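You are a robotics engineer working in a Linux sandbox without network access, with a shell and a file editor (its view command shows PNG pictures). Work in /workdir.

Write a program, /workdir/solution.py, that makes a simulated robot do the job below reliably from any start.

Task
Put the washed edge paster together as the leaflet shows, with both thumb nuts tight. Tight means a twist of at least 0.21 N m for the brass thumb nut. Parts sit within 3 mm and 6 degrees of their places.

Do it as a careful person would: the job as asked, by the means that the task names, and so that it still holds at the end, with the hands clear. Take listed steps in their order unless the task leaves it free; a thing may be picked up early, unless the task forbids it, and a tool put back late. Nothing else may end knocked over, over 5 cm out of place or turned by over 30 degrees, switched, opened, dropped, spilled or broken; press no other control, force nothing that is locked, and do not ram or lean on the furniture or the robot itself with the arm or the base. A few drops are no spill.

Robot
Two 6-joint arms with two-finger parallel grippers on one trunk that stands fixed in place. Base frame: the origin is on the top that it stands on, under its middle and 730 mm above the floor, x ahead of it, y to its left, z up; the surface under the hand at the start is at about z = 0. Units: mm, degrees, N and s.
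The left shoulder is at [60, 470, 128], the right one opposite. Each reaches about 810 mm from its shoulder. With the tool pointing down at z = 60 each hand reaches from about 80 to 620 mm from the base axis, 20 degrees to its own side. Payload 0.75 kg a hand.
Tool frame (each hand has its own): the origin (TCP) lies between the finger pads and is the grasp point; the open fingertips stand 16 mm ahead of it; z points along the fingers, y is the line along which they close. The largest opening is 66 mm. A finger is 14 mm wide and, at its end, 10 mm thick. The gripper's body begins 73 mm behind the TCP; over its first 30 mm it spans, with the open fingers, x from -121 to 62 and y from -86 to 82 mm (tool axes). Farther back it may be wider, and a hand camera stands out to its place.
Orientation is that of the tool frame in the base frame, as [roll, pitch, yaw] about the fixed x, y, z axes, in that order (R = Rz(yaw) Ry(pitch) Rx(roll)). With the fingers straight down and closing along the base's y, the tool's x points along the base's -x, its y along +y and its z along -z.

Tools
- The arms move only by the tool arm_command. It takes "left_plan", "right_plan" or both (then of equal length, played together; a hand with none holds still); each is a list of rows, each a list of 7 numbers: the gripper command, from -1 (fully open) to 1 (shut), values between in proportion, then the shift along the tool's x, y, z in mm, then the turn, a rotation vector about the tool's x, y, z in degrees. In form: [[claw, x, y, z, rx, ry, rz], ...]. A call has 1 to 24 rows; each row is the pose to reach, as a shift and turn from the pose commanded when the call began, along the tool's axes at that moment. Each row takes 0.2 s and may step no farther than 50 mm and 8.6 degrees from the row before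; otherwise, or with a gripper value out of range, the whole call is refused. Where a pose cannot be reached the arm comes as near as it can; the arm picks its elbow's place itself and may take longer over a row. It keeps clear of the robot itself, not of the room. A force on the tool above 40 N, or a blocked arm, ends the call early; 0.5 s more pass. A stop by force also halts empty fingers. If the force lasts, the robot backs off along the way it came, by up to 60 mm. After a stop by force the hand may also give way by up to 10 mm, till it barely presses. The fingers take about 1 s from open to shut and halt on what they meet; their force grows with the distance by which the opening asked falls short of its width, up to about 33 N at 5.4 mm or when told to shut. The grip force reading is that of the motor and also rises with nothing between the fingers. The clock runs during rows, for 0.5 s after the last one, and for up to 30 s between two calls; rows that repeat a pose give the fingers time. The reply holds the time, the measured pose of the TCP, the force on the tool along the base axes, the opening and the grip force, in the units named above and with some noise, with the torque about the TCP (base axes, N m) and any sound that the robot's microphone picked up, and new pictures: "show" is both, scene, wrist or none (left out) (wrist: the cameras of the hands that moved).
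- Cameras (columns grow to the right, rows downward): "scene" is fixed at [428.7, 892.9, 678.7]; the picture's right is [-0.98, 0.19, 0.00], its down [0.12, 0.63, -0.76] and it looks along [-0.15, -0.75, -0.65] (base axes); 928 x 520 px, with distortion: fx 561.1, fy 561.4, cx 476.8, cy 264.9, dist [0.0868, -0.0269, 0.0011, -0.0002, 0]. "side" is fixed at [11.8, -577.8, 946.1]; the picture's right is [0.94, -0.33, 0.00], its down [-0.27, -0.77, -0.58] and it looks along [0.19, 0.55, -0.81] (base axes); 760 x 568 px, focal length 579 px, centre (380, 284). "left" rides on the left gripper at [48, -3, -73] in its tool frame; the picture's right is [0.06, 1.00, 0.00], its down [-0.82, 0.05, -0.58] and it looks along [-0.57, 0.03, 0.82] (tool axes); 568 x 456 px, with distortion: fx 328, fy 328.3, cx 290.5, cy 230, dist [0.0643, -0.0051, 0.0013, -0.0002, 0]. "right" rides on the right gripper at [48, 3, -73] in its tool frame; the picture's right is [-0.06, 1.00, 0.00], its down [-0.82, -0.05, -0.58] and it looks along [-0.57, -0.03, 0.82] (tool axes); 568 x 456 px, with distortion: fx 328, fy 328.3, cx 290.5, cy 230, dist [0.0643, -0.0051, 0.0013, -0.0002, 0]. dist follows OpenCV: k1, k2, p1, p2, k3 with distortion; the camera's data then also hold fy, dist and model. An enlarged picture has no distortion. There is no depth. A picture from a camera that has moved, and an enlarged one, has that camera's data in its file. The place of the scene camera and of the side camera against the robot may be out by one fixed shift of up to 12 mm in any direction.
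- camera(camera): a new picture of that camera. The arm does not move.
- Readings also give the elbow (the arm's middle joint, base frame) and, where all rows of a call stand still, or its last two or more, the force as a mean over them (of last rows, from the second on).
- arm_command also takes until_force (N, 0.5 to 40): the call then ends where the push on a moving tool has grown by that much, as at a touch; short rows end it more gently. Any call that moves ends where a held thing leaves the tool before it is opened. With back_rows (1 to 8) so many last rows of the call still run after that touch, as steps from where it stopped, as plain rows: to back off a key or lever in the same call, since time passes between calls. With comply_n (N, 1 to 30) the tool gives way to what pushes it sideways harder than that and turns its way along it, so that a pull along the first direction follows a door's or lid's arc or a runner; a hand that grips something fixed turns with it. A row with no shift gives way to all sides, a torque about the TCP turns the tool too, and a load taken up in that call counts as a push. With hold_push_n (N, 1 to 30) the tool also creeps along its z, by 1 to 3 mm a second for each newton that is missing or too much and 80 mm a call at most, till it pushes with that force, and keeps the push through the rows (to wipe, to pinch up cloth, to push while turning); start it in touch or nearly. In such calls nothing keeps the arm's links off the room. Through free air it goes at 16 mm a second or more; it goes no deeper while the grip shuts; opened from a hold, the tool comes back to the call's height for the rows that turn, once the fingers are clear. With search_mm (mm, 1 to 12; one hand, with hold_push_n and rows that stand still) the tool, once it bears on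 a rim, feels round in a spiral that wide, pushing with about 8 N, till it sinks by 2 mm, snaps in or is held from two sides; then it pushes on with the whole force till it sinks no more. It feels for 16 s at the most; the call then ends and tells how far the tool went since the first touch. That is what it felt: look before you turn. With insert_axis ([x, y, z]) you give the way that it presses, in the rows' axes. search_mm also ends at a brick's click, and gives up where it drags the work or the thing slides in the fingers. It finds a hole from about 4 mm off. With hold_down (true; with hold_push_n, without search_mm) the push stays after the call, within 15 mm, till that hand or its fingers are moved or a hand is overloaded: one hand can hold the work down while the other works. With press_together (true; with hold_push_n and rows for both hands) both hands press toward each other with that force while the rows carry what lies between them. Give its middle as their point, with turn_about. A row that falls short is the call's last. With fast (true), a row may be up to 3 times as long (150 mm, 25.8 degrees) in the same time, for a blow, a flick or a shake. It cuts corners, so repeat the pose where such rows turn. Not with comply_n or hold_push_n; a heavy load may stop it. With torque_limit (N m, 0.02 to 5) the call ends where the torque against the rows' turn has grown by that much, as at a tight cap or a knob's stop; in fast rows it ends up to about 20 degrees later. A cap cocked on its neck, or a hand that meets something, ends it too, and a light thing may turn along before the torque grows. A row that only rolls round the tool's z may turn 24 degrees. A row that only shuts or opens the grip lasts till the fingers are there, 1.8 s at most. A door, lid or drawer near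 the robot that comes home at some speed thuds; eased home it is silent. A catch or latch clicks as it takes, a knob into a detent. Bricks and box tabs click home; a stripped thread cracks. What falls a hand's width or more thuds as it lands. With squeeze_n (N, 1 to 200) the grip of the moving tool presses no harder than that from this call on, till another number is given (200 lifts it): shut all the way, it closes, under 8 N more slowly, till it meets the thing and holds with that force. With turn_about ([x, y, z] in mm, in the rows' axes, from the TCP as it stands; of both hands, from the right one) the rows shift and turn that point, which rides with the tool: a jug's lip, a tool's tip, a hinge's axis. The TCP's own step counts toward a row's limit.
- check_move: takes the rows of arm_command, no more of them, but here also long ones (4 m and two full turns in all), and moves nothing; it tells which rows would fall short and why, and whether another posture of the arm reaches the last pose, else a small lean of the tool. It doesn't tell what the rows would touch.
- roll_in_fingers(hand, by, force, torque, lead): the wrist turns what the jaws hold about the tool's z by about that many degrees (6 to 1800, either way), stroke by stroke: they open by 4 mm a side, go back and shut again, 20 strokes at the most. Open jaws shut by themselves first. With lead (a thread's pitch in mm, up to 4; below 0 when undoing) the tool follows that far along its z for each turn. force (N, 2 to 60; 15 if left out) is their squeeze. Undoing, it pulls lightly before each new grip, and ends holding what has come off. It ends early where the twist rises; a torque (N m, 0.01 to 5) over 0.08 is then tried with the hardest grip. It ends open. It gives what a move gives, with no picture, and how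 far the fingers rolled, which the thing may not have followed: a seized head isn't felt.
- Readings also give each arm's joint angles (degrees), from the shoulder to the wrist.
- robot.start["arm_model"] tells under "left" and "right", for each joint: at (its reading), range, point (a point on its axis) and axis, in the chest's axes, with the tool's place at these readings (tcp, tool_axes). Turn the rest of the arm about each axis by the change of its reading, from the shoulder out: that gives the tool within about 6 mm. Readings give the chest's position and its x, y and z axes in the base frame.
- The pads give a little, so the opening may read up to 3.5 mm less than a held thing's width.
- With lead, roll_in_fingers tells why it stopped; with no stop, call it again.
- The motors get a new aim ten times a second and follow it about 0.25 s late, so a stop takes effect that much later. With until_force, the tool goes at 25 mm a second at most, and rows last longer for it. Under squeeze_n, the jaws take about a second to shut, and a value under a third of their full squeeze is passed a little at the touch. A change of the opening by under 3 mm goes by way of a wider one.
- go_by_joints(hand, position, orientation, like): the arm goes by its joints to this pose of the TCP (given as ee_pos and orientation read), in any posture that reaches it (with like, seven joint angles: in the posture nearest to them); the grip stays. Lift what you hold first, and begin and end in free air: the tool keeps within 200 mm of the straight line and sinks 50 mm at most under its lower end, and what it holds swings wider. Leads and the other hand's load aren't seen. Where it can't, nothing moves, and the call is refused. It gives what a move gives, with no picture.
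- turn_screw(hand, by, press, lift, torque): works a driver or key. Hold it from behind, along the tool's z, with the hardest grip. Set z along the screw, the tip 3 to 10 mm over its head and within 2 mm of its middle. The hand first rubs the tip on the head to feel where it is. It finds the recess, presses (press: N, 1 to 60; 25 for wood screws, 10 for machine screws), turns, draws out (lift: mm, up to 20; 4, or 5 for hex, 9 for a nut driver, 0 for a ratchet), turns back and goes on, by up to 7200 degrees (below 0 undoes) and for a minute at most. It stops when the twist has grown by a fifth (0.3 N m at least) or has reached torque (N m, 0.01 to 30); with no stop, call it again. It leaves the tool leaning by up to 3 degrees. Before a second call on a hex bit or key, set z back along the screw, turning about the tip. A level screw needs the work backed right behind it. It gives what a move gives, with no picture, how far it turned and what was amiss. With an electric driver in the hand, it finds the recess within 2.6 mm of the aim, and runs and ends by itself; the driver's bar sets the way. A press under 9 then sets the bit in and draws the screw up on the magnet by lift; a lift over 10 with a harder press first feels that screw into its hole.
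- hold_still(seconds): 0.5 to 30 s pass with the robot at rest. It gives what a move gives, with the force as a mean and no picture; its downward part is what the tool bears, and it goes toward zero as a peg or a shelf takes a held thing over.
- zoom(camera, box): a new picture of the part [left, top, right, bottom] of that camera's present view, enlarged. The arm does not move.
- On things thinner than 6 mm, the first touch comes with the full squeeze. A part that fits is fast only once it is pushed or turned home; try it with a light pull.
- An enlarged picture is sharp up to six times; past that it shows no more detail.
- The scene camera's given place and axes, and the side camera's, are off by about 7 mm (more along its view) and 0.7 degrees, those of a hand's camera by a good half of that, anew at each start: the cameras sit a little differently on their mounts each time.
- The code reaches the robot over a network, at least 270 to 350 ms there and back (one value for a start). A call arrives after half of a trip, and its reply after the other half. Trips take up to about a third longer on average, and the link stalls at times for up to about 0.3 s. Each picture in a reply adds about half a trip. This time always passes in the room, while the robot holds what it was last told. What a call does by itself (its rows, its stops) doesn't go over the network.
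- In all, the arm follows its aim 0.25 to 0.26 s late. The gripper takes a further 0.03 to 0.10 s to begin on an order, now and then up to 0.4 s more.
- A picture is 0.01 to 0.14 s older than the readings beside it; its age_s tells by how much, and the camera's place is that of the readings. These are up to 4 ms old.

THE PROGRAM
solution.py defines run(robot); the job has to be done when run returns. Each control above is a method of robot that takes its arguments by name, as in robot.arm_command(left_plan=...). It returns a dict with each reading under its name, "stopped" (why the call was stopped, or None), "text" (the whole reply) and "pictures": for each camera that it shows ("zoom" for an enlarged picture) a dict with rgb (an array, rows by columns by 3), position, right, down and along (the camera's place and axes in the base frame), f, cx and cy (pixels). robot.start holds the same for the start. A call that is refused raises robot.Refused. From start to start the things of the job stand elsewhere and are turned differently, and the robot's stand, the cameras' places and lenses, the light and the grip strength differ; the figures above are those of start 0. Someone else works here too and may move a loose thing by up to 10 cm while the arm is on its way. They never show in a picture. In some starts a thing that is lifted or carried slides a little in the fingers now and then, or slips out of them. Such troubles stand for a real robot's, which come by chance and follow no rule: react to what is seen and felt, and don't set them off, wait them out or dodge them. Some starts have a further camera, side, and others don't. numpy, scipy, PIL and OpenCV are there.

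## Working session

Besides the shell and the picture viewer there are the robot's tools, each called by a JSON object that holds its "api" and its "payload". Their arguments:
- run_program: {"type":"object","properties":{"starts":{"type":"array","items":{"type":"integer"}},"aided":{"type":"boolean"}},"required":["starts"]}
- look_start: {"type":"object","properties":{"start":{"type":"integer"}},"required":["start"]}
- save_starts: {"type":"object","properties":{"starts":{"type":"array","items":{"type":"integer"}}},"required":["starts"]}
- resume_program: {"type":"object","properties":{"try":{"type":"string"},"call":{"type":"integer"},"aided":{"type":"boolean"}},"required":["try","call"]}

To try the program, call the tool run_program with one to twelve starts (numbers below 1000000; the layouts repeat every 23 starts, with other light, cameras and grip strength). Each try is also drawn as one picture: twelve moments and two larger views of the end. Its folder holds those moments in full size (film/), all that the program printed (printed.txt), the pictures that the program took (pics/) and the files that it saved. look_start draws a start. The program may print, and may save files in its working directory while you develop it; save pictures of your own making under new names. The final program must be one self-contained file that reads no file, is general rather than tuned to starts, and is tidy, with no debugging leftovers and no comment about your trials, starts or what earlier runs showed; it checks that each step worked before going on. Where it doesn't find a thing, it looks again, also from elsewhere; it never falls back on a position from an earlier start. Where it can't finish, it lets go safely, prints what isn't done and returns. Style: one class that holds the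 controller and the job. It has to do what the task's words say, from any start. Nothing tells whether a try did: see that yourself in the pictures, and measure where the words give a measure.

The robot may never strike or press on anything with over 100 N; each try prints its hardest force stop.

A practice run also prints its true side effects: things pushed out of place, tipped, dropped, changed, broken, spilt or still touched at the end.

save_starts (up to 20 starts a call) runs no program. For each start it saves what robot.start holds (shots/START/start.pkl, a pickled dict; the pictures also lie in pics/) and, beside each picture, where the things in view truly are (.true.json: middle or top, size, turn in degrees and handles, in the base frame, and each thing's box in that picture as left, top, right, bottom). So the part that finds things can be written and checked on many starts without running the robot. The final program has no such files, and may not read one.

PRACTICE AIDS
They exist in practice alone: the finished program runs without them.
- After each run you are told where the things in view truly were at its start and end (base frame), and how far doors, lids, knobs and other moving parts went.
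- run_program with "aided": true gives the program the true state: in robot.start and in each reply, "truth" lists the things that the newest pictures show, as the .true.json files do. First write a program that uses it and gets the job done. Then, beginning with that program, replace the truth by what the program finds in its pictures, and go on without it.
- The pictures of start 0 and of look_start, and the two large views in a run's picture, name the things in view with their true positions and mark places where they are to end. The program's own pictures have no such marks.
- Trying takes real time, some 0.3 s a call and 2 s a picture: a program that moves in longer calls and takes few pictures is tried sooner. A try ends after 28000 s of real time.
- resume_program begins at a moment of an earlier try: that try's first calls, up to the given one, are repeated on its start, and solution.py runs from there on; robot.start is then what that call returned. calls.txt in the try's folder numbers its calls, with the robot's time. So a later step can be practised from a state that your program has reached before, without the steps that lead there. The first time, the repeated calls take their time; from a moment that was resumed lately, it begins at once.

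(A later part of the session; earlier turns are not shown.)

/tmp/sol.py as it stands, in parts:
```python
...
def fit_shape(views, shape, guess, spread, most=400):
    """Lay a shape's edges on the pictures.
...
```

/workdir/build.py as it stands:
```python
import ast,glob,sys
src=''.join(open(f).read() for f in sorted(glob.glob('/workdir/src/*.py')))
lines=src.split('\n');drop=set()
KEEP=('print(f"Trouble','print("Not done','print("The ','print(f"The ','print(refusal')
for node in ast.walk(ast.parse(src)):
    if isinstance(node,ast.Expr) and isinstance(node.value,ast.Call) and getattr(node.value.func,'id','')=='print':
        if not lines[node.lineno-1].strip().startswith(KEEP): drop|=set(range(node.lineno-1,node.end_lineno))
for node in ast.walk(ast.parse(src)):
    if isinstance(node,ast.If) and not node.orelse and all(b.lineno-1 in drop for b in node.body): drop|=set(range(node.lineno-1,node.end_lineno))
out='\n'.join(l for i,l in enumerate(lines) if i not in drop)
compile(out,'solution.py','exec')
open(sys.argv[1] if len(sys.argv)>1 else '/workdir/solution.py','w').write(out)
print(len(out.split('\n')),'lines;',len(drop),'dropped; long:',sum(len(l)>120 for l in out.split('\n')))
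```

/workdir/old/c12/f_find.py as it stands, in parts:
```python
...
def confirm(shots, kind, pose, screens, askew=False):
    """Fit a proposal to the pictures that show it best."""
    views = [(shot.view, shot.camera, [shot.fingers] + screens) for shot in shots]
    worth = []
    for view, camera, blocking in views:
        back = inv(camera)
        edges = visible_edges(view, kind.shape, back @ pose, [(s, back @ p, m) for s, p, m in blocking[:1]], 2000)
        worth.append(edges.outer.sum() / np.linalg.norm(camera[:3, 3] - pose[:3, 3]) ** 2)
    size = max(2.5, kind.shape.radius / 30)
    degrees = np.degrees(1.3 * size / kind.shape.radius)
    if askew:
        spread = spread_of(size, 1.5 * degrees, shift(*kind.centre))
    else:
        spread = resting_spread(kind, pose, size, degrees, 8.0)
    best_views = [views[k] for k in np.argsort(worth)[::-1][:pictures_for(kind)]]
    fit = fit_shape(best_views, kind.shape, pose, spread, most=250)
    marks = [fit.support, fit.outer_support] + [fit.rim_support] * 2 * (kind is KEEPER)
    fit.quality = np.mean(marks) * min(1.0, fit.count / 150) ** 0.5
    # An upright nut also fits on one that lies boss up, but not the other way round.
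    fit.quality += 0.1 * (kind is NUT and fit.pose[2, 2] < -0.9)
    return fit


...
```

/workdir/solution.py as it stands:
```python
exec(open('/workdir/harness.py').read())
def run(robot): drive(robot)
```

{"api": "run_program", "payload": {"starts": [181,182,183,184,185,186,187,188,190,196], "aided": true}}

```text
start 181: the program ran to its end; ended at 1190 s after 648 calls; force stops 0; side effects: none; picture: runs/065_start181/film.png
truly, at the start (base frame, mm): edge paster frame middle [259.0, 20.0, 59.0], turned -172.0 degrees; white paste trough middle [442.0, -63.0, 13.0], turned -99.0 degrees; brass bearing middle [159.0, 211.0, 12.0], turned -59.0 degrees; blue bearing middle [251.0, 293.0, 17.0], turned 3.0 degrees; keeper plate middle [160.0, -241.0, 6.0], turned 85.0 degrees; brass bearing middle [215.0, 463.0, 12.0], turned -51.0 degrees; blue bearing middle [454.0, 188.0, 17.0], turned 64.0 degrees; keeper plate middle [111.0, -127.0, 6.0], turned 132.0 degrees; steel paste roller middle [286.0, -465.0, 21.0], turned 55.0 degrees; grey rubber roller middle [465.0, -293.0, 21.0], turned 2.0 degrees; red paste wiper middle [331.0, 291.0, 38.0], turned -67.0 degrees; yellow feed table middle [324.0, 409.0, 39.0], turned -10.0 degrees; brass thumb nut middle [310.0, -108.0, 9.0], turned 173.0 degrees; brass thumb nut middle [101.0, -349.0, 9.0], turned 15.0 degrees; roller cradle middle [389.0, -290.0, 18.0], turned -89.0 degrees; leaflet middle [620.0, -9.0, 133.0], turned -91.0 degrees
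truly, at the end (base frame, mm): edge paster frame middle [259.0, 20.0, 59.0], turned -172.0 degrees; white paste trough middle [260.0, 12.0, 27.0], turned -172.0 degrees; brass bearing middle [183.0, 2.0, 46.0], turned 8.0 degrees; blue bearing middle [182.0, 1.0, 75.0], turned 8.0 degrees; keeper plate middle [183.0, 1.0, 99.0], turned -172.0 degrees; brass bearing middle [337.0, 22.0, 46.0], turned 8.0 degrees; blue bearing middle [337.0, 22.0, 75.0], turned -172.0 degrees; keeper plate middle [337.0, 22.0, 99.0], turned -172.0 degrees; steel paste roller middle [250.0, 11.0, 52.0], turned -172.0 degrees; grey rubber roller middle [259.0, 11.0, 86.0], turned 8.0 degrees; red paste wiper middle [265.0, -24.0, 52.0], turned -172.0 degrees; yellow feed table middle [253.0, 61.0, 53.0], turned -172.0 degrees; brass thumb nut middle [186.0, -21.0, 113.0], turned 84.0 degrees; brass thumb nut middle [340.0, -1.0, 113.0], turned 126.0 degrees; letter a block middle [323.0, 586.0, 14.0], turned -90.0 degrees; letter e block middle [255.0, 586.0, 14.0], turned -96.0 degrees
Trouble: the left hand does not get round the thumb nut.
The edge paster is put together, and both thumb nuts are tight. 
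real 1331 cpu 115 calls 648

start 182: the program ran to its end; ended at 1255 s after 612 calls; force stops 0; side effects: none; picture: runs/065_start182/film.png
truly, at the start (base frame, mm): edge paster frame middle [224.0, 8.0, 59.0], turned 106.0 degrees; white paste trough middle [267.0, 207.0, 13.0], turned -171.0 degrees; brass bearing middle [397.0, 22.0, 12.0], turned -51.0 degrees; blue bearing middle [310.0, 494.0, 17.0], turned 116.0 degrees; keeper plate middle [444.0, -106.0, 6.0], turned -129.0 degrees; brass bearing middle [364.0, 156.0, 12.0], turned 173.0 degrees; blue bearing middle [462.0, 101.0, 17.0], turned -85.0 degrees; keeper plate middle [231.0, -216.0, 6.0], turned -64.0 degrees; steel paste roller middle [310.0, -483.0, 21.0], turned 121.0 degrees; grey rubber roller middle [450.0, -168.0, 17.0], turned -78.0 degrees; red paste wiper middle [171.0, 206.0, 38.0], turned -109.0 degrees; yellow feed table middle [429.0, 265.0, 39.0], turned 9.0 degrees; brass thumb nut middle [43.0, -243.0, 9.0], turned -57.0 degrees; brass thumb nut middle [571.0, -267.0, 9.0], turned 23.0 degrees; roller cradle middle [377.0, -269.0, 18.0], turned -91.0 degrees; leaflet middle [612.0, 3.0, 133.0], turned -86.0 degrees
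truly, at the end (base frame, mm): edge paster frame middle [224.0, 8.0, 59.0], turned 106.0 degrees; white paste trough middle [216.0, 6.0, 27.0], turned 107.0 degrees; brass bearing middle [238.0, -69.0, 46.0], turned -74.0 degrees; blue bearing middle [193.0, 81.0, 75.0], turned 106.0 degrees; keeper plate middle [237.0, -69.0, 99.0], turned 106.0 degrees; brass bearing middle [194.0, 81.0, 46.0], turned 106.0 degrees; blue bearing middle [238.0, -70.0, 75.0], turned -74.0 degrees; keeper plate middle [193.0, 80.0, 99.0], turned 106.0 degrees; steel paste roller middle [214.0, 15.0, 52.0], turned 106.0 degrees; grey rubber roller middle [216.0, 5.0, 86.0], turned 106.0 degrees; red paste wiper middle [181.0, -5.0, 52.0], turned 106.0 degrees; yellow feed table middle [264.0, 21.0, 53.0], turned 106.0 degrees; brass thumb nut middle [216.0, -75.0, 113.0], turned 16.0 degrees; brass thumb nut middle [172.0, 74.0, 113.0], turned 53.0 degrees; letter a block middle [323.0, 586.0, 14.0], turned -90.0 degrees; letter e block middle [255.0, 586.0, 14.0], turned -96.0 degrees
Trouble: the right hand was held up: stopped in row 10 (right hand): the held thing left the tool; the commanded pose is now the measured one.
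The edge paster is put together, and both thumb nuts are tight. 
real 1517 cpu 177 calls 612

start 183: the program ran to its end; ended at 1164 s after 608 calls; force stops 0; side effects: none; picture: runs/065_start183/film.png
truly, at the start (base frame, mm): edge paster frame middle [294.0, 24.0, 59.0], turned -85.0 degrees; white paste trough middle [104.0, 13.0, 13.0], turned -62.0 degrees; brass bearing middle [361.0, 276.0, 12.0], turned -27.0 degrees; blue bearing middle [325.0, 367.0, 17.0], turned -69.0 degrees; keeper plate middle [438.0, 101.0, 6.0], turned 49.0 degrees; brass bearing middle [92.0, 171.0, 12.0], turned -122.0 degrees; blue bearing middle [285.0, 233.0, 17.0], turned -70.0 degrees; keeper plate middle [439.0, -109.0, 6.0], turned -145.0 degrees; steel paste roller middle [388.0, -281.0, 34.0], turned -74.0 degrees; grey rubber roller middle [204.0, -291.0, 15.0], turned 122.0 degrees; red paste wiper middle [407.0, 402.0, 38.0], turned -80.0 degrees; yellow feed table middle [543.0, 302.0, 39.0], turned -25.0 degrees; brass thumb nut middle [194.0, -343.0, 9.0], turned -2.0 degrees; brass thumb nut middle [163.0, -96.0, 9.0], turned 111.0 degrees; roller cradle middle [419.0, -261.0, 18.0], turned -74.0 degrees; leaflet middle [616.0, -10.0, 133.0], turned -89.0 degrees
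truly, at the end (base frame, mm): edge paster frame middle [294.0, 25.0, 59.0], turned -85.0 degrees; white paste trough middle [301.0, 26.0, 27.0], turned 95.0 degrees; brass bearing middle [295.0, 103.0, 46.0], turned 95.0 degrees; blue bearing middle [308.0, -53.0, 75.0], turned 95.0 degrees; keeper plate middle [295.0, 104.0, 99.0], turned -86.0 degrees; brass bearing middle [308.0, -53.0, 46.0], turned 95.0 degrees; blue bearing middle [295.0, 104.0, 75.0], turned 95.0 degrees; keeper plate middle [308.0, -51.0, 99.0], turned 94.0 degrees; steel paste roller middle [302.0, 14.0, 52.0], turned -85.0 degrees; grey rubber roller middle [302.0, 25.0, 86.0], turned -85.0 degrees; red paste wiper middle [338.0, 29.0, 52.0], turned -85.0 degrees; yellow feed table middle [251.0, 22.0, 53.0], turned -85.0 degrees; brass thumb nut middle [331.0, -51.0, 113.0], turned 124.0 degrees; brass thumb nut middle [318.0, 105.0, 113.0], turned 118.0 degrees; letter a block middle [323.0, 586.0, 14.0], turned -90.0 degrees; letter e block middle [255.0, 586.0, 14.0], turned -96.0 degrees
Trouble: the right hand was held up: stopped in row 14 (right hand): the held thing left the tool; the commanded pose is now the measured one.
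The edge paster is put together, and both thumb nuts are tight. 
real 1294 cpu 115 calls 608

start 184: the program ran to its end; ended at 1310 s after 670 calls; force stops 0; side effects: none; picture: runs/065_start184/film.png
truly, at the start (base frame, mm): edge paster frame middle [329.0, 101.0, 59.0], turned 171.0 degrees; white paste trough middle [240.0, 433.0, 13.0], turned 95.0 degrees; brass bearing middle [66.0, 139.0, 12.0], turned -67.0 degrees; blue bearing middle [450.0, 336.0, 17.0], turned 89.0 degrees; keeper plate middle [196.0, -53.0, 6.0], turned 14.0 degrees; brass bearing middle [85.0, 196.0, 12.0], turned 81.0 degrees; blue bearing middle [149.0, 157.0, 17.0], turned 165.0 degrees; keeper plate middle [455.0, -298.0, 6.0], turned 29.0 degrees; steel paste roller middle [268.0, -259.0, 34.0], turned -99.0 degrees; grey rubber roller middle [423.0, -123.0, 15.0], turned 89.0 degrees; red paste wiper middle [399.0, 522.0, 38.0], turned -144.0 degrees; yellow feed table middle [374.0, 274.0, 39.0], turned -71.0 degrees; brass thumb nut middle [316.0, -430.0, 9.0], turned 77.0 degrees; brass thumb nut middle [390.0, -123.0, 9.0], turned -177.0 degrees; roller cradle middle [304.0, -255.0, 18.0], turned -99.0 degrees; leaflet middle [574.0, 50.0, 133.0], turned -90.0 degrees
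truly, at the end (base frame, mm): edge paster frame middle [329.0, 101.0, 59.0], turned 171.0 degrees; white paste trough middle [327.0, 93.0, 27.0], turned 171.0 degrees; brass bearing middle [250.0, 105.0, 46.0], turned -8.0 degrees; blue bearing middle [405.0, 81.0, 75.0], turned 171.0 degrees; keeper plate middle [403.0, 82.0, 99.0], turned 172.0 degrees; brass bearing middle [404.0, 81.0, 46.0], turned 171.0 degrees; blue bearing middle [250.0, 105.0, 75.0], turned 171.0 degrees; keeper plate middle [250.0, 105.0, 99.0], turned -9.0 degrees; steel paste roller middle [317.0, 95.0, 52.0], turned 171.0 degrees; grey rubber roller middle [326.0, 92.0, 86.0], turned -9.0 degrees; red paste wiper middle [322.0, 56.0, 52.0], turned 171.0 degrees; yellow feed table middle [335.0, 142.0, 53.0], turned 171.0 degrees; brass thumb nut middle [401.0, 58.0, 113.0], turned -154.0 degrees; brass thumb nut middle [247.0, 82.0, 113.0], turned -115.0 degrees; letter a block middle [273.0, 636.0, 14.0], turned -90.0 degrees; brown bag bundle middle [140.0, -650.0, 71.0], turned -90.0 degrees
The edge paster is put together, and both thumb nuts are tight. 
real 1532 cpu 182 calls 670

start 185: the program ran to its end; ended at 1154 s after 615 calls; force stops 0; side effects: none; picture: runs/065_start185/film.png
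truly, at the start (base frame, mm): edge paster frame middle [258.0, 18.0, 59.0], turned -174.0 degrees; white paste trough middle [294.0, 238.0, 13.0], turned 25.0 degrees; brass bearing middle [377.0, 366.0, 12.0], turned 37.0 degrees; blue bearing middle [167.0, 364.0, 17.0], turned -93.0 degrees; keeper plate middle [425.0, -7.0, 6.0], turned 124.0 degrees; brass bearing middle [477.0, 66.0, 12.0], turned -82.0 degrees; blue bearing middle [404.0, 168.0, 17.0], turned 2.0 degrees; keeper plate middle [200.0, -279.0, 6.0], turned -2.0 degrees; steel paste roller middle [394.0, -250.0, 34.0], turned -84.0 degrees; grey rubber roller middle [188.0, -175.0, 15.0], turned 178.0 degrees; red paste wiper middle [196.0, 202.0, 38.0], turned -109.0 degrees; yellow feed table middle [425.0, 255.0, 39.0], turned 19.0 degrees; brass thumb nut middle [305.0, -253.0, 9.0], turned -25.0 degrees; brass thumb nut middle [218.0, -108.0, 9.0], turned -156.0 degrees; roller cradle middle [428.0, -236.0, 18.0], turned -84.0 degrees; leaflet middle [624.0, 7.0, 133.0], turned -90.0 degrees
truly, at the end (base frame, mm): edge paster frame middle [258.0, 18.0, 59.0], turned -174.0 degrees; white paste trough middle [258.0, 10.0, 27.0], turned -174.0 degrees; brass bearing middle [181.0, 1.0, 46.0], turned 6.0 degrees; blue bearing middle [181.0, 2.0, 75.0], turned -174.0 degrees; keeper plate middle [335.0, 17.0, 99.0], turned -173.0 degrees; brass bearing middle [336.0, 18.0, 46.0], turned -174.0 degrees; blue bearing middle [336.0, 18.0, 75.0], turned 6.0 degrees; keeper plate middle [181.0, 1.0, 99.0], turned 7.0 degrees; steel paste roller middle [248.0, 9.0, 52.0], turned -174.0 degrees; grey rubber roller middle [259.0, 10.0, 86.0], turned -174.0 degrees; red paste wiper middle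 [262.0, -26.0, 52.0], turned -174.0 degrees; yellow feed table middle [253.0, 60.0, 53.0], turned -174.0 degrees; brass thumb nut middle [184.0, -22.0, 113.0], turned 162.0 degrees; brass thumb nut middle [339.0, -5.0, 113.0], turned 152.0 degrees; letter a block middle [323.0, 586.0, 14.0], turned -90.0 degrees; letter e block middle [255.0, 586.0, 14.0], turned -96.0 degrees
Trouble: the brass bearing is not where it was.
The edge paster is put together, and both thumb nuts are tight. 
real 1332 cpu 116 calls 615

start 186: the program ran to its end; ended at 1227 s after 625 calls; force stops 0; side effects: none; picture: runs/065_start186/film.png
truly, at the start (base frame, mm): edge paster frame middle [359.0, 34.0, 59.0], turned 97.0 degrees; white paste trough middle [389.0, 228.0, 13.0], turned 122.0 degrees; brass bearing middle [229.0, 332.0, 12.0], turned -159.0 degrees; blue bearing middle [408.0, 361.0, 17.0], turned -89.0 degrees; keeper plate middle [284.0, -131.0, 6.0], turned -120.0 degrees; brass bearing middle [216.0, 210.0, 12.0], turned 4.0 degrees; blue bearing middle [113.0, 30.0, 17.0], turned -51.0 degrees; keeper plate middle [100.0, -246.0, 6.0], turned -83.0 degrees; steel paste roller middle [266.0, -375.0, 21.0], turned -91.0 degrees; grey rubber roller middle [501.0, -339.0, 15.0], turned 85.0 degrees; red paste wiper middle [195.0, 9.0, 38.0], turned -50.0 degrees; yellow feed table middle [513.0, 431.0, 39.0], turned 4.0 degrees; brass thumb nut middle [274.0, -221.0, 9.0], turned -38.0 degrees; brass thumb nut middle [376.0, -390.0, 9.0], turned 141.0 degrees; roller cradle middle [395.0, -270.0, 18.0], turned -90.0 degrees; leaflet middle [614.0, -8.0, 133.0], turned -88.0 degrees
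truly, at the end (base frame, mm): edge paster frame middle [359.0, 35.0, 59.0], turned 97.0 degrees; white paste trough middle [351.0, 34.0, 27.0], turned 98.0 degrees; brass bearing middle [361.0, -44.0, 46.0], turned 97.0 degrees; blue bearing middle [341.0, 111.0, 75.0], turned 97.0 degrees; keeper plate middle [340.0, 112.0, 99.0], turned -82.0 degrees; brass bearing middle [341.0, 111.0, 46.0], turned -83.0 degrees; blue bearing middle [361.0, -44.0, 75.0], turned 97.0 degrees; keeper plate middle [361.0, -44.0, 99.0], turned 98.0 degrees; steel paste roller middle [350.0, 43.0, 52.0], turned 98.0 degrees; grey rubber roller middle [351.0, 34.0, 86.0], turned -83.0 degrees; red paste wiper middle [315.0, 29.0, 52.0], turned 97.0 degrees; yellow feed table middle [400.0, 40.0, 53.0], turned 98.0 degrees; brass thumb nut middle [338.0, -47.0, 113.0], turned -61.0 degrees; brass thumb nut middle [318.0, 108.0, 113.0], turned -65.0 degrees; letter a block middle [323.0, 586.0, 14.0], turned -90.0 degrees; letter e block middle [255.0, 586.0, 14.0], turned -96.0 degrees
Trouble: the thumb nut is not where it was.
The edge paster is put together, and both thumb nuts are tight. 
real 1388 cpu 114 calls 625

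start 187: the program ran to its end; ended at 1281 s after 773 calls; force stops 0; side effects: none; picture: runs/065_start187/film.png
truly, at the start (base frame, mm): edge paster frame middle [352.0, -127.0, 59.0], turned -91.0 degrees; white paste trough middle [153.0, -108.0, 13.0], turned -71.0 degrees; brass bearing middle [242.0, 84.0, 12.0], turned -27.0 degrees; blue bearing middle [78.0, 45.0, 17.0], turned -41.0 degrees; keeper plate middle [160.0, -260.0, 6.0], turned 82.0 degrees; brass bearing middle [288.0, 200.0, 12.0], turned -165.0 degrees; blue bearing middle [229.0, 9.0, 17.0], turned -44.0 degrees; keeper plate middle [194.0, -436.0, 6.0], turned -2.0 degrees; steel paste roller middle [296.0, -487.0, 21.0], turned 100.0 degrees; grey rubber roller middle [483.0, -434.0, 15.0], turned -93.0 degrees; red paste wiper middle [445.0, 308.0, 38.0], turned 25.0 degrees; yellow feed table middle [233.0, 335.0, 39.0], turned -111.0 degrees; brass thumb nut middle [204.0, -341.0, 9.0], turned -1.0 degrees; brass thumb nut middle [208.0, -540.0, 9.0], turned -155.0 degrees; letter a block middle [323.0, 486.0, 14.0], turned -90.0 degrees; letter e block middle [255.0, 486.0, 14.0], turned -96.0 degrees
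truly, at the end (base frame, mm): edge paster frame middle [352.0, -127.0, 59.0], turned -91.0 degrees; white paste trough middle [360.0, -127.0, 27.0], turned -91.0 degrees; brass bearing middle [358.0, -205.0, 46.0], turned -91.0 degrees; blue bearing middle [358.0, -206.0, 75.0], turned -91.0 degrees; keeper plate middle [358.0, -205.0, 99.0], turned 89.0 degrees; brass bearing middle [361.0, -49.0, 46.0], turned 89.0 degrees; blue bearing middle [361.0, -49.0, 75.0], turned 89.0 degrees; keeper plate middle [361.0, -50.0, 99.0], turned 88.0 degrees; steel paste roller middle [359.0, -138.0, 52.0], turned -91.0 degrees; grey rubber roller middle [359.0, -128.0, 86.0], turned -91.0 degrees; red paste wiper middle [395.0, -128.0, 52.0], turned -91.0 degrees; yellow feed table middle [309.0, -126.0, 53.0], turned -91.0 degrees; brass thumb nut middle [381.0, -206.0, 113.0], turned 58.0 degrees; brass thumb nut middle [384.0, -50.0, 113.0], turned 34.0 degrees; letter a block middle [323.0, 486.0, 14.0], turned -90.0 degrees; letter h block middle [323.0, 548.0, 14.0], turned -82.0 degrees
The edge paster is put together, and both thumb nuts are tight. 
real 1471 cpu 141 calls 773

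start 188: the program ran to its end; ended at 1655 s after 963 calls; force stops 0; side effects: none; picture: runs/065_start188/film.png
truly, at the start (base frame, mm): edge paster frame middle [229.0, -85.0, 59.0], turned -10.0 degrees; white paste trough middle [236.0, 163.0, 13.0], turned -57.0 degrees; brass bearing middle [221.0, 255.0, 12.0], turned 154.0 degrees; blue bearing middle [401.0, 169.0, 17.0], turned 99.0 degrees; keeper plate middle [76.0, -293.0, 6.0], turned 12.0 degrees; brass bearing middle [135.0, 358.0, 12.0], turned 158.0 degrees; blue bearing middle [18.0, 142.0, 17.0], turned -99.0 degrees; keeper plate middle [179.0, -369.0, 6.0], turned -115.0 degrees; steel paste roller middle [329.0, -359.0, 34.0], turned -87.0 degrees; grey rubber roller middle [390.0, -138.0, 15.0], turned -94.0 degrees; red paste wiper middle [373.0, 61.0, 38.0], turned 157.0 degrees; yellow feed table middle [346.0, 314.0, 39.0], turned 22.0 degrees; brass thumb nut middle [240.0, -508.0, 9.0], turned 97.0 degrees; brass thumb nut middle [151.0, -283.0, 9.0], turned -72.0 degrees; roller cradle middle [364.0, -347.0, 18.0], turned -87.0 degrees; letter a block middle [273.0, 536.0, 14.0], turned -90.0 degrees
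truly, at the end (base frame, mm): edge paster frame middle [229.0, -86.0, 59.0], turned -10.0 degrees; white paste trough middle [230.0, -77.0, 27.0], turned 170.0 degrees; brass bearing middle [154.0, -64.0, 46.0], turned 170.0 degrees; blue bearing middle [153.0, -64.0, 75.0], turned -10.0 degrees; keeper plate middle [153.0, -64.0, 99.0], turned -10.0 degrees; brass bearing middle [307.0, -92.0, 46.0], turned -10.0 degrees; blue bearing middle [307.0, -91.0, 75.0], turned -10.0 degrees; keeper plate middle [307.0, -91.0, 99.0], turned 170.0 degrees; steel paste roller middle [241.0, -79.0, 52.0], turned -10.0 degrees; grey rubber roller middle [229.0, -78.0, 86.0], turned 170.0 degrees; red paste wiper middle [236.0, -42.0, 52.0], turned -10.0 degrees; yellow feed table middle [222.0, -127.0, 53.0], turned -10.0 degrees; brass thumb nut middle [311.0, -69.0, 113.0], turned -92.0 degrees; brass thumb nut middle [157.0, -42.0, 113.0], turned 40.0 degrees; letter a block middle [273.0, 536.0, 14.0], turned -90.0 degrees; roller cradle middle [363.0, -347.0, 18.0], turned -87.0 degrees
Trouble: the brass bearing is not where it was.
Trouble: the left hand was held up: stopped in row 10 (left hand): the held thing left the tool; the commanded pose is now the measured one.
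The edge paster is put together, and both thumb nuts are tight. 
real 1784 cpu 205 calls 963

start 190: the program ran to its end; ended at 1403 s after 847 calls; force stops 0; side effects: none; picture: runs/065_start190/film.png
truly, at the start (base frame, mm): edge paster frame middle [312.0, -50.0, 59.0], turned -90.0 degrees; white paste trough middle [160.0, 123.0, 13.0], turned -143.0 degrees; brass bearing middle [440.0, 164.0, 12.0], turned -172.0 degrees; blue bearing middle [177.0, 226.0, 17.0], turned 125.0 degrees; keeper plate middle [160.0, -268.0, 6.0], turned 131.0 degrees; brass bearing middle [248.0, 275.0, 12.0], turned -68.0 degrees; blue bearing middle [162.0, 370.0, 17.0], turned 110.0 degrees; keeper plate middle [194.0, -424.0, 6.0], turned -100.0 degrees; steel paste roller middle [405.0, -339.0, 34.0], turned -94.0 degrees; grey rubber roller middle [453.0, -103.0, 15.0], turned -71.0 degrees; red paste wiper middle [397.0, 257.0, 38.0], turned -147.0 degrees; yellow feed table middle [293.0, 426.0, 39.0], turned -101.0 degrees; brass thumb nut middle [237.0, -205.0, 9.0], turned -24.0 degrees; brass thumb nut middle [134.0, -144.0, 9.0], turned 133.0 degrees; leaflet middle [624.0, -50.0, 133.0], turned -90.0 degrees; roller cradle middle [441.0, -331.0, 18.0], turned -94.0 degrees
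truly, at the end (base frame, mm): edge paster frame middle [312.0, -50.0, 59.0], turned -90.0 degrees; white paste trough middle [320.0, -50.0, 27.0], turned 90.0 degrees; brass bearing middle [320.0, 28.0, 46.0], turned 90.0 degrees; blue bearing middle [320.0, 29.0, 75.0], turned 90.0 degrees; keeper plate middle [319.0, -128.0, 99.0], turned -90.0 degrees; brass bearing middle [320.0, -128.0, 46.0], turned -90.0 degrees; blue bearing middle [320.0, -128.0, 75.0], turned 90.0 degrees; keeper plate middle [320.0, 28.0, 99.0], turned 90.0 degrees; steel paste roller middle [319.0, -60.0, 52.0], turned -90.0 degrees; grey rubber roller middle [320.0, -50.0, 86.0], turned -90.0 degrees; red paste wiper middle [357.0, -50.0, 52.0], turned -90.0 degrees; yellow feed table middle [269.0, -49.0, 53.0], turned -90.0 degrees; brass thumb nut middle [343.0, -128.0, 113.0], turned 168.0 degrees; brass thumb nut middle [343.0, 28.0, 113.0], turned 165.0 degrees; letter e block middle [255.0, 536.0, 14.0], turned -96.0 degrees; red lock key middle [395.0, 630.0, 12.0], turned -90.0 degrees
Trouble: the blue bearing is not where it was.
The edge paster is put together, and both thumb nuts are tight. 
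real 1521 cpu 136 calls 847

start 196: the program ran to its end; ended at 1302 s after 717 calls; force stops 0; side effects: none; picture: runs/065_start196/film.png
truly, at the start (base frame, mm): edge paster frame middle [196.0, -177.0, 59.0], turned 2.0 degrees; white paste trough middle [289.0, -23.0, 13.0], turned 64.0 degrees; brass bearing middle [70.0, 45.0, 12.0], turned 105.0 degrees; blue bearing middle [64.0, 274.0, 17.0], turned 7.0 degrees; keeper plate middle [477.0, 19.0, 6.0], turned 164.0 degrees; brass bearing middle [212.0, 176.0, 12.0], turned 0.0 degrees; blue bearing middle [317.0, 193.0, 17.0], turned -82.0 degrees; keeper plate middle [187.0, 79.0, 6.0], turned 44.0 degrees; steel paste roller middle [373.0, -230.0, 34.0], turned -93.0 degrees; grey rubber roller middle [133.0, -332.0, 15.0], turned -158.0 degrees; red paste wiper middle [427.0, 102.0, 38.0], turned 18.0 degrees; yellow feed table middle [646.0, 327.0, 39.0], turned -83.0 degrees; brass thumb nut middle [234.0, -368.0, 9.0], turned 71.0 degrees; brass thumb nut middle [389.0, -14.0, 9.0], turned 23.0 degrees; letter a block middle [323.0, 586.0, 14.0], turned -90.0 degrees; letter e block middle [255.0, 586.0, 14.0], turned -96.0 degrees
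truly, at the end (base frame, mm): edge paster frame middle [195.0, -177.0, 59.0], turned 2.0 degrees; white paste trough middle [195.0, -170.0, 27.0], turned 3.0 degrees; brass bearing middle [118.0, -173.0, 46.0], turned -178.0 degrees; blue bearing middle [273.0, -167.0, 75.0], turned -178.0 degrees; keeper plate middle [273.0, -166.0, 99.0], turned -177.0 degrees; brass bearing middle [273.0, -166.0, 46.0], turned 2.0 degrees; blue bearing middle [117.0, -173.0, 75.0], turned 2.0 degrees; keeper plate middle [117.0, -173.0, 99.0], turned -177.0 degrees; steel paste roller middle [205.0, -169.0, 52.0], turned 2.0 degrees; grey rubber roller middle [196.0, -170.0, 86.0], turned -178.0 degrees; red paste wiper middle [194.0, -133.0, 52.0], turned 2.0 degrees; yellow feed table middle [197.0, -219.0, 53.0], turned 3.0 degrees; brass thumb nut middle [116.0, -150.0, 113.0], turned -163.0 degrees; brass thumb nut middle [272.0, -143.0, 113.0], turned -19.0 degrees; letter a block middle [323.0, 586.0, 14.0], turned -90.0 degrees; letter e block middle [255.0, 586.0, 14.0], turned -96.0 degrees
The edge paster is put together, and both thumb nuts are tight. 
real 1462 cpu 122 calls 717
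```

```bash
cd /workdir; pgrep -f t77.py; wc -l mc4.txt; grep -c OK mc4.txt; grep -v " OK " mc4.txt | cut -c1-150; echo; grep -c "push\|drag" mc4.txt; grep "push\|drag" mc4.txt | grep OK | cut -c1-110 | head -30
```

```text
318 mc4.txt
315
[0, 1, 2, 3, 4, 5, 6, 7, 8, 9, 10, 11, 12, 13, 14, 15, 16, 17, 18, 19, 20, 21, 22]
336 push push push push push LONG wiper ['body'] lay 8 [198. 328.] 8s
914 DEAD thumb_nut ['body'] lay 19 [ 130. -361.] 97s

16
58 push 1 OK blue_bearing ['body'] lay 11 [197. 482.] 8s
342 push 5 OK keeper_plate ['wall', 'leaflet'] lay 18 [ 600. -314.] 8s
381 push 1 OK thumb_nut ['body'] lay 18 [  68. -340.] 55s
481 drag 1 0 OK feed_table ['wall', 'leaflet'] lay 12 [681. 256.] 25s
569 push 1 OK thumb_nut ['body'] lay 7 [ 145. -370.] 210s
685 drag 1 OK keeper_plate ['body'] lay 20 [ 76. -48.] 29s
1358 push 1 OK thumb_nut ['body'] lay 5 [ 192. -482.] 44s
1402 push 2 OK blue_bearing ['body'] lay 4 [32. 77.] 12s
1419 push 1 OK thumb_nut ['body'] lay 15 [ 191. -450.] 59s
1453 push 3 OK keeper_plate ['body'] lay 13 [ 67. -35.] 35s
1516 drag 7 OK brass_bearing ['wall', 'leaflet'] lay 10 [608. 179.] 7s
1796 push 6 0 OK rubber_roller ['body'] lay 17 [ 200. -449.] 34s
2515 push 2 OK steel_roller ['body'] lay 2 [ 200. -436.] 18s
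2781 push 1 OK thumb_nut ['body'] lay 19 [ 178. -402.] 34s
2789 drag 0 OK blue_bearing ['leaflet'] lay 0 [422. 265.] 9s
```

```bash
cd /workdir; sed 's/\[[0-9]*\]//g' runs/065_start181/log.txt | grep -B16 -A14 "does not get round" | cut -c1-130; for s in 187 188 190; do echo == $s; sed 's/\[[0-9]*\]//g' runs/065_start$s/log.txt | grep "^== call" | awk '{if(p)printf "%s:%d ",k,$3-p; p=$3; k=substr($5,1,4)}' | tr ' ' '\n' | awk -F: '$2>45' | tr '\n' ' '; echo; done; grep -h "twists" runs/06[35]*/log.txt | sed 's/.*\[//; s/\]//' | awk '{m=0;for(i=1;i<=NF;i++)if($i>m)m=$i; if(m>0.15)printf "%s ",m}'
```

```text
    at the nut [-2.8  0.3  2.3]
    at the nut [-0.1 -1.2  2.2]
    at the nut [-0.1 -1.2  2.2]
    at the nut [ 0.  -1.4  2.3]
    at the nut [-0.9 -2.4  3.1]
    at the nut [-1.7  1.6 -6.8]
    at the nut [-1.8  2.  -6.1]
    at the nut [-2.3  0.2 -5. ]
    at the nut [-1.2  0.5 -2.2]
    wrist 159 twist 0.05 foot 111.9
    at the nut [-3.2  0.7 -2.2]
    at the nut [-2.7 -0.8 -4.3]
    at the nut [-2.4 -0.6 -3.9]
    at the nut [-2.9  0.3 -4.8]
    at the nut [-1.4  0.5 -6.1]
    at the nut [-1.4  0.5 -5.9]
Trouble: the left hand does not get round the thumb nut.
== call 518 t=952.7 thumb nut
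  frame: 0.87 of 399 [ 0.1  0.   0.3 -0.   0.  -0. ]
    at the nut [-0.2 -0.  18.6]
    at the nut [-0.5 -0.1  8.4]
    at the nut [-0.2 -0.3  6.1]
    at the nut [-0.9  0.2 -3.2]
    at the nut [-0.8  0.1 -3.3]
    at the nut [-0.8  0.1 -1.1]
    at the nut [-0.3 -0.6  1.4]
    wrist 160 twist 0.06 foot 110.8
    at the nut [ 0.4 -0.7  4.4]
    at the nut [ 0.5  0.4 -1.6]
    wrist 160 twist 0.01 foot 109.5
    at the nut [ 0.8 -0.8 -3.7]
== 187
keep:58 keep:46 thum:57 thum:63 
== 188
bras:49 bras:52 keep:91 keep:85 thum:60 thum:65 
== 190
blue:71 blue:64 keep:48 thum:65 thum:89 
0.36 0.4 0.33 0.38 0.36 0.36 0.34 0.36 0.32 0.43 0.34 0.42 0.39 0.38 0.34 0.32 0.38 0.35 0.3 0.43 0.4 0.39 0.41 0.32 0.34 0.32 0.34 0.33 0.33 0.39 0.37 0.41 0.33 0.34 0.3 0.3 0.44 0.36 
```

```bash
cd /workdir; cp old/final1.py solution.py; python3 build.py /tmp/sol.py; python3 lint.py /tmp/sol.py; awk 'length > 120 {print FILENAME": "FNR": "length": "$0}' /tmp/sol.py | head; awk '{ if (length>m) m=length } END {print m}' /tmp/sol.py; wc /tmp/sol.py; cat lint.py | head -50
```

```text
2537 lines; 26 dropped; long: 1
never called __init__
fields never read {None}
/tmp/sol.py: 1530: 122:     fit = fit_shape([(shot.view, shot.camera, [shot.fingers] + screens) for shot in shots], kind.shape, pose, spread, 250)
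122
  2536  15757 130316 /tmp/sol.py
import ast,sys,re
src=open(sys.argv[1]).read();tree=ast.parse(src)
for fn in ast.walk(tree):
    if isinstance(fn,(ast.FunctionDef,)):
        st={n.id for n in ast.walk(fn) if isinstance(n,ast.Name) and isinstance(n.ctx,ast.Store)}|{a.arg for a in fn.args.args}
        ld={n.id for n in ast.walk(fn) if isinstance(n,ast.Name) and isinstance(n.ctx,ast.Load)}
        if st-ld-{'_','self'}: print(fn.name,'unused',st-ld-{'_','self'})
        if len(re.findall(r'\b'+fn.name+r'\b',src))<2: print('never called',fn.name)
        for a,d in zip(fn.args.args[::-1],fn.args.defaults[::-1]):
            pass
for n in tree.body:
    if isinstance(n,ast.Assign):
        for t in ast.walk(n.targets[0]):
            if isinstance(t,ast.Name) and len(re.findall(r'\b'+t.id+r'\b',src))<2: print('unused global',t.id)
attrs={n.attr for n in ast.walk(tree) if isinstance(n,ast.Attribute) and isinstance(n.ctx,ast.Load)}
kw={k.arg for n in ast.walk(tree) if isinstance(n,ast.Call) and getattr(n.func,'id','')=='Record' for k in n.keywords}|{n.attr for n in ast.walk(tree) if isinstance(n,ast.Attribute) and isinstance(n.ctx,ast.Store)}
print('fields never read',kw-attrs)
```

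```bash
cd /workdir; python3 - <<'E'
p='src/f_find.py'
s=open(p).read()
old="    fit = fit_shape([(shot.view, shot.camera, [shot.fingers] + screens) for shot in shots], kind.shape, pose, spread, 250)\n"
assert s.count(old)==1
new="    views = [(shot.view, shot.camera, [shot.fingers] + screens) for shot in shots]\n    fit = fit_shape(views, kind.shape, pose, spread, 250)\n"
i=s.index(old)
print(s[i-900:i+900])
open('/tmp/f_find_new.py','w').write(s.replace(old,new))
E
```

```text
e))
        return spread_of((millimetres, millimetres, lift), (0.1, lift / 2, degrees), level)
    return spread_of((millimetres, millimetres, 0.7), (0.4, 0.4, degrees), level)


def confirm(shots, kind, pose, screens, askew=False):
    """Fit a proposal to the pictures that show it best."""

    def worth(shot):
        back, (fingers, tool, margin) = inv(shot.camera), shot.fingers
        edges = visible_edges(shot.view, kind.shape, back @ pose, [(fingers, back @ tool, margin)], 2000)
        return edges.outer.sum() / np.linalg.norm((shot.camera - pose)[:3, 3]) ** 2

    size = max(2.5, kind.shape.radius / 30)
    degrees = np.degrees(1.3 * size / kind.shape.radius)
    if askew:
        spread = spread_of(size, 1.5 * degrees, shift(*kind.centre))
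    else:
        spread = resting_spread(kind, pose, size, degrees, 8.0)
    shots = sorted(shots, key=worth)[::-1][:pictures_for(kind)]
    fit = fit_shape([(shot.view, shot.camera, [shot.fingers] + screens) for shot in shots], kind.shape, pose, spread, 250)
    # Its holes tell a keeper plate from other grey edges, but only those that face up are plain to see.
    weights = 1, 1, 2 * abs(fit.pose[2, 2]) * (kind is KEEPER)
    fit.quality = np.average((fit.support, fit.outer_support, fit.rim_support), weights=weights)
    fit.quality, fit.shots, fit.askew = fit.quality * min(1.0, fit.count / 150) ** 0.5, shots, askew
    # An upright nut also fits on one that lies boss up, but not the other way round.
    fit.quality += 0.1 * (kind is NUT and fit.pose[2, 2] < -0.9)
    return fit


def centre_leaflet(shots, pose, screens):
    """The borders of the leaflet's panels look like its ends. Slide it along its length to where the paper is."""
    along = np.arange(-600, 601, 5.0)
    foot = np.array([[(x, y, z) for x in along] 
```

```bash
cd /workdir; cp /tmp/f_find_new.py src/f_find.py; python3 build.py; python3 lint.py solution.py; python3 -c "import ast;ast.parse(open('solution.py').read())"; cp solution.py old/final2.py; grep -n "truth\|open(\|np.load\|pickle\|import " solution.py | head -20; head -40 solution.py
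```

```text
2538 lines; 26 dropped; long: 0
never called __init__
fields never read {None}
7:import functools
8:import itertools
9:from types import SimpleNamespace as Record
11:import cv2
12:import numpy as np
13:from scipy.ndimage import gaussian_filter1d, label, maximum_filter1d
14:from scipy.spatial import ConvexHull
15:from scipy.spatial.transform import Rotation
"""Put the edge paster together as its leaflet shows, and tighten both thumb nuts.

The hands' cameras find the frame and the parts by laying the edges of their models on the pictures, and the frame
serves to calibrate both arms. Each part is then looked at closely, gripped, measured in the fingers, felt into its
place and looked at again. After a trouble the hands are emptied, what was lost is sought, and the step starts anew.
"""
import functools
import itertools
from types import SimpleNamespace as Record

import cv2
import numpy as np
from scipy.ndimage import gaussian_filter1d, label, maximum_filter1d
from scipy.spatial import ConvexHull
from scipy.spatial.transform import Rotation

X, Y, Z = np.eye(3)
DOWN = np.diag([-1.0, 1.0, -1.0, 1.0])


# ---------------------------------------------------------------- poses (4 x 4, mm, degrees)

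def shift(x=0.0, y=0.0, z=0.0):
    pose = np.eye(4)
    pose[:3, 3] = x, y, z
    return pose


def turn(axis, degrees):
    pose = np.eye(4)
    pose[:3, :3] = cv2.Rodrigues(np.radians(degrees) * np.asarray(axis, float))[0]
    return pose


def turned_about(point, axis, degrees):
    return shift(*point) @ turn(axis, degrees) @ shift(*-point)


def inv(pose):
    out = np.eye(4)
```

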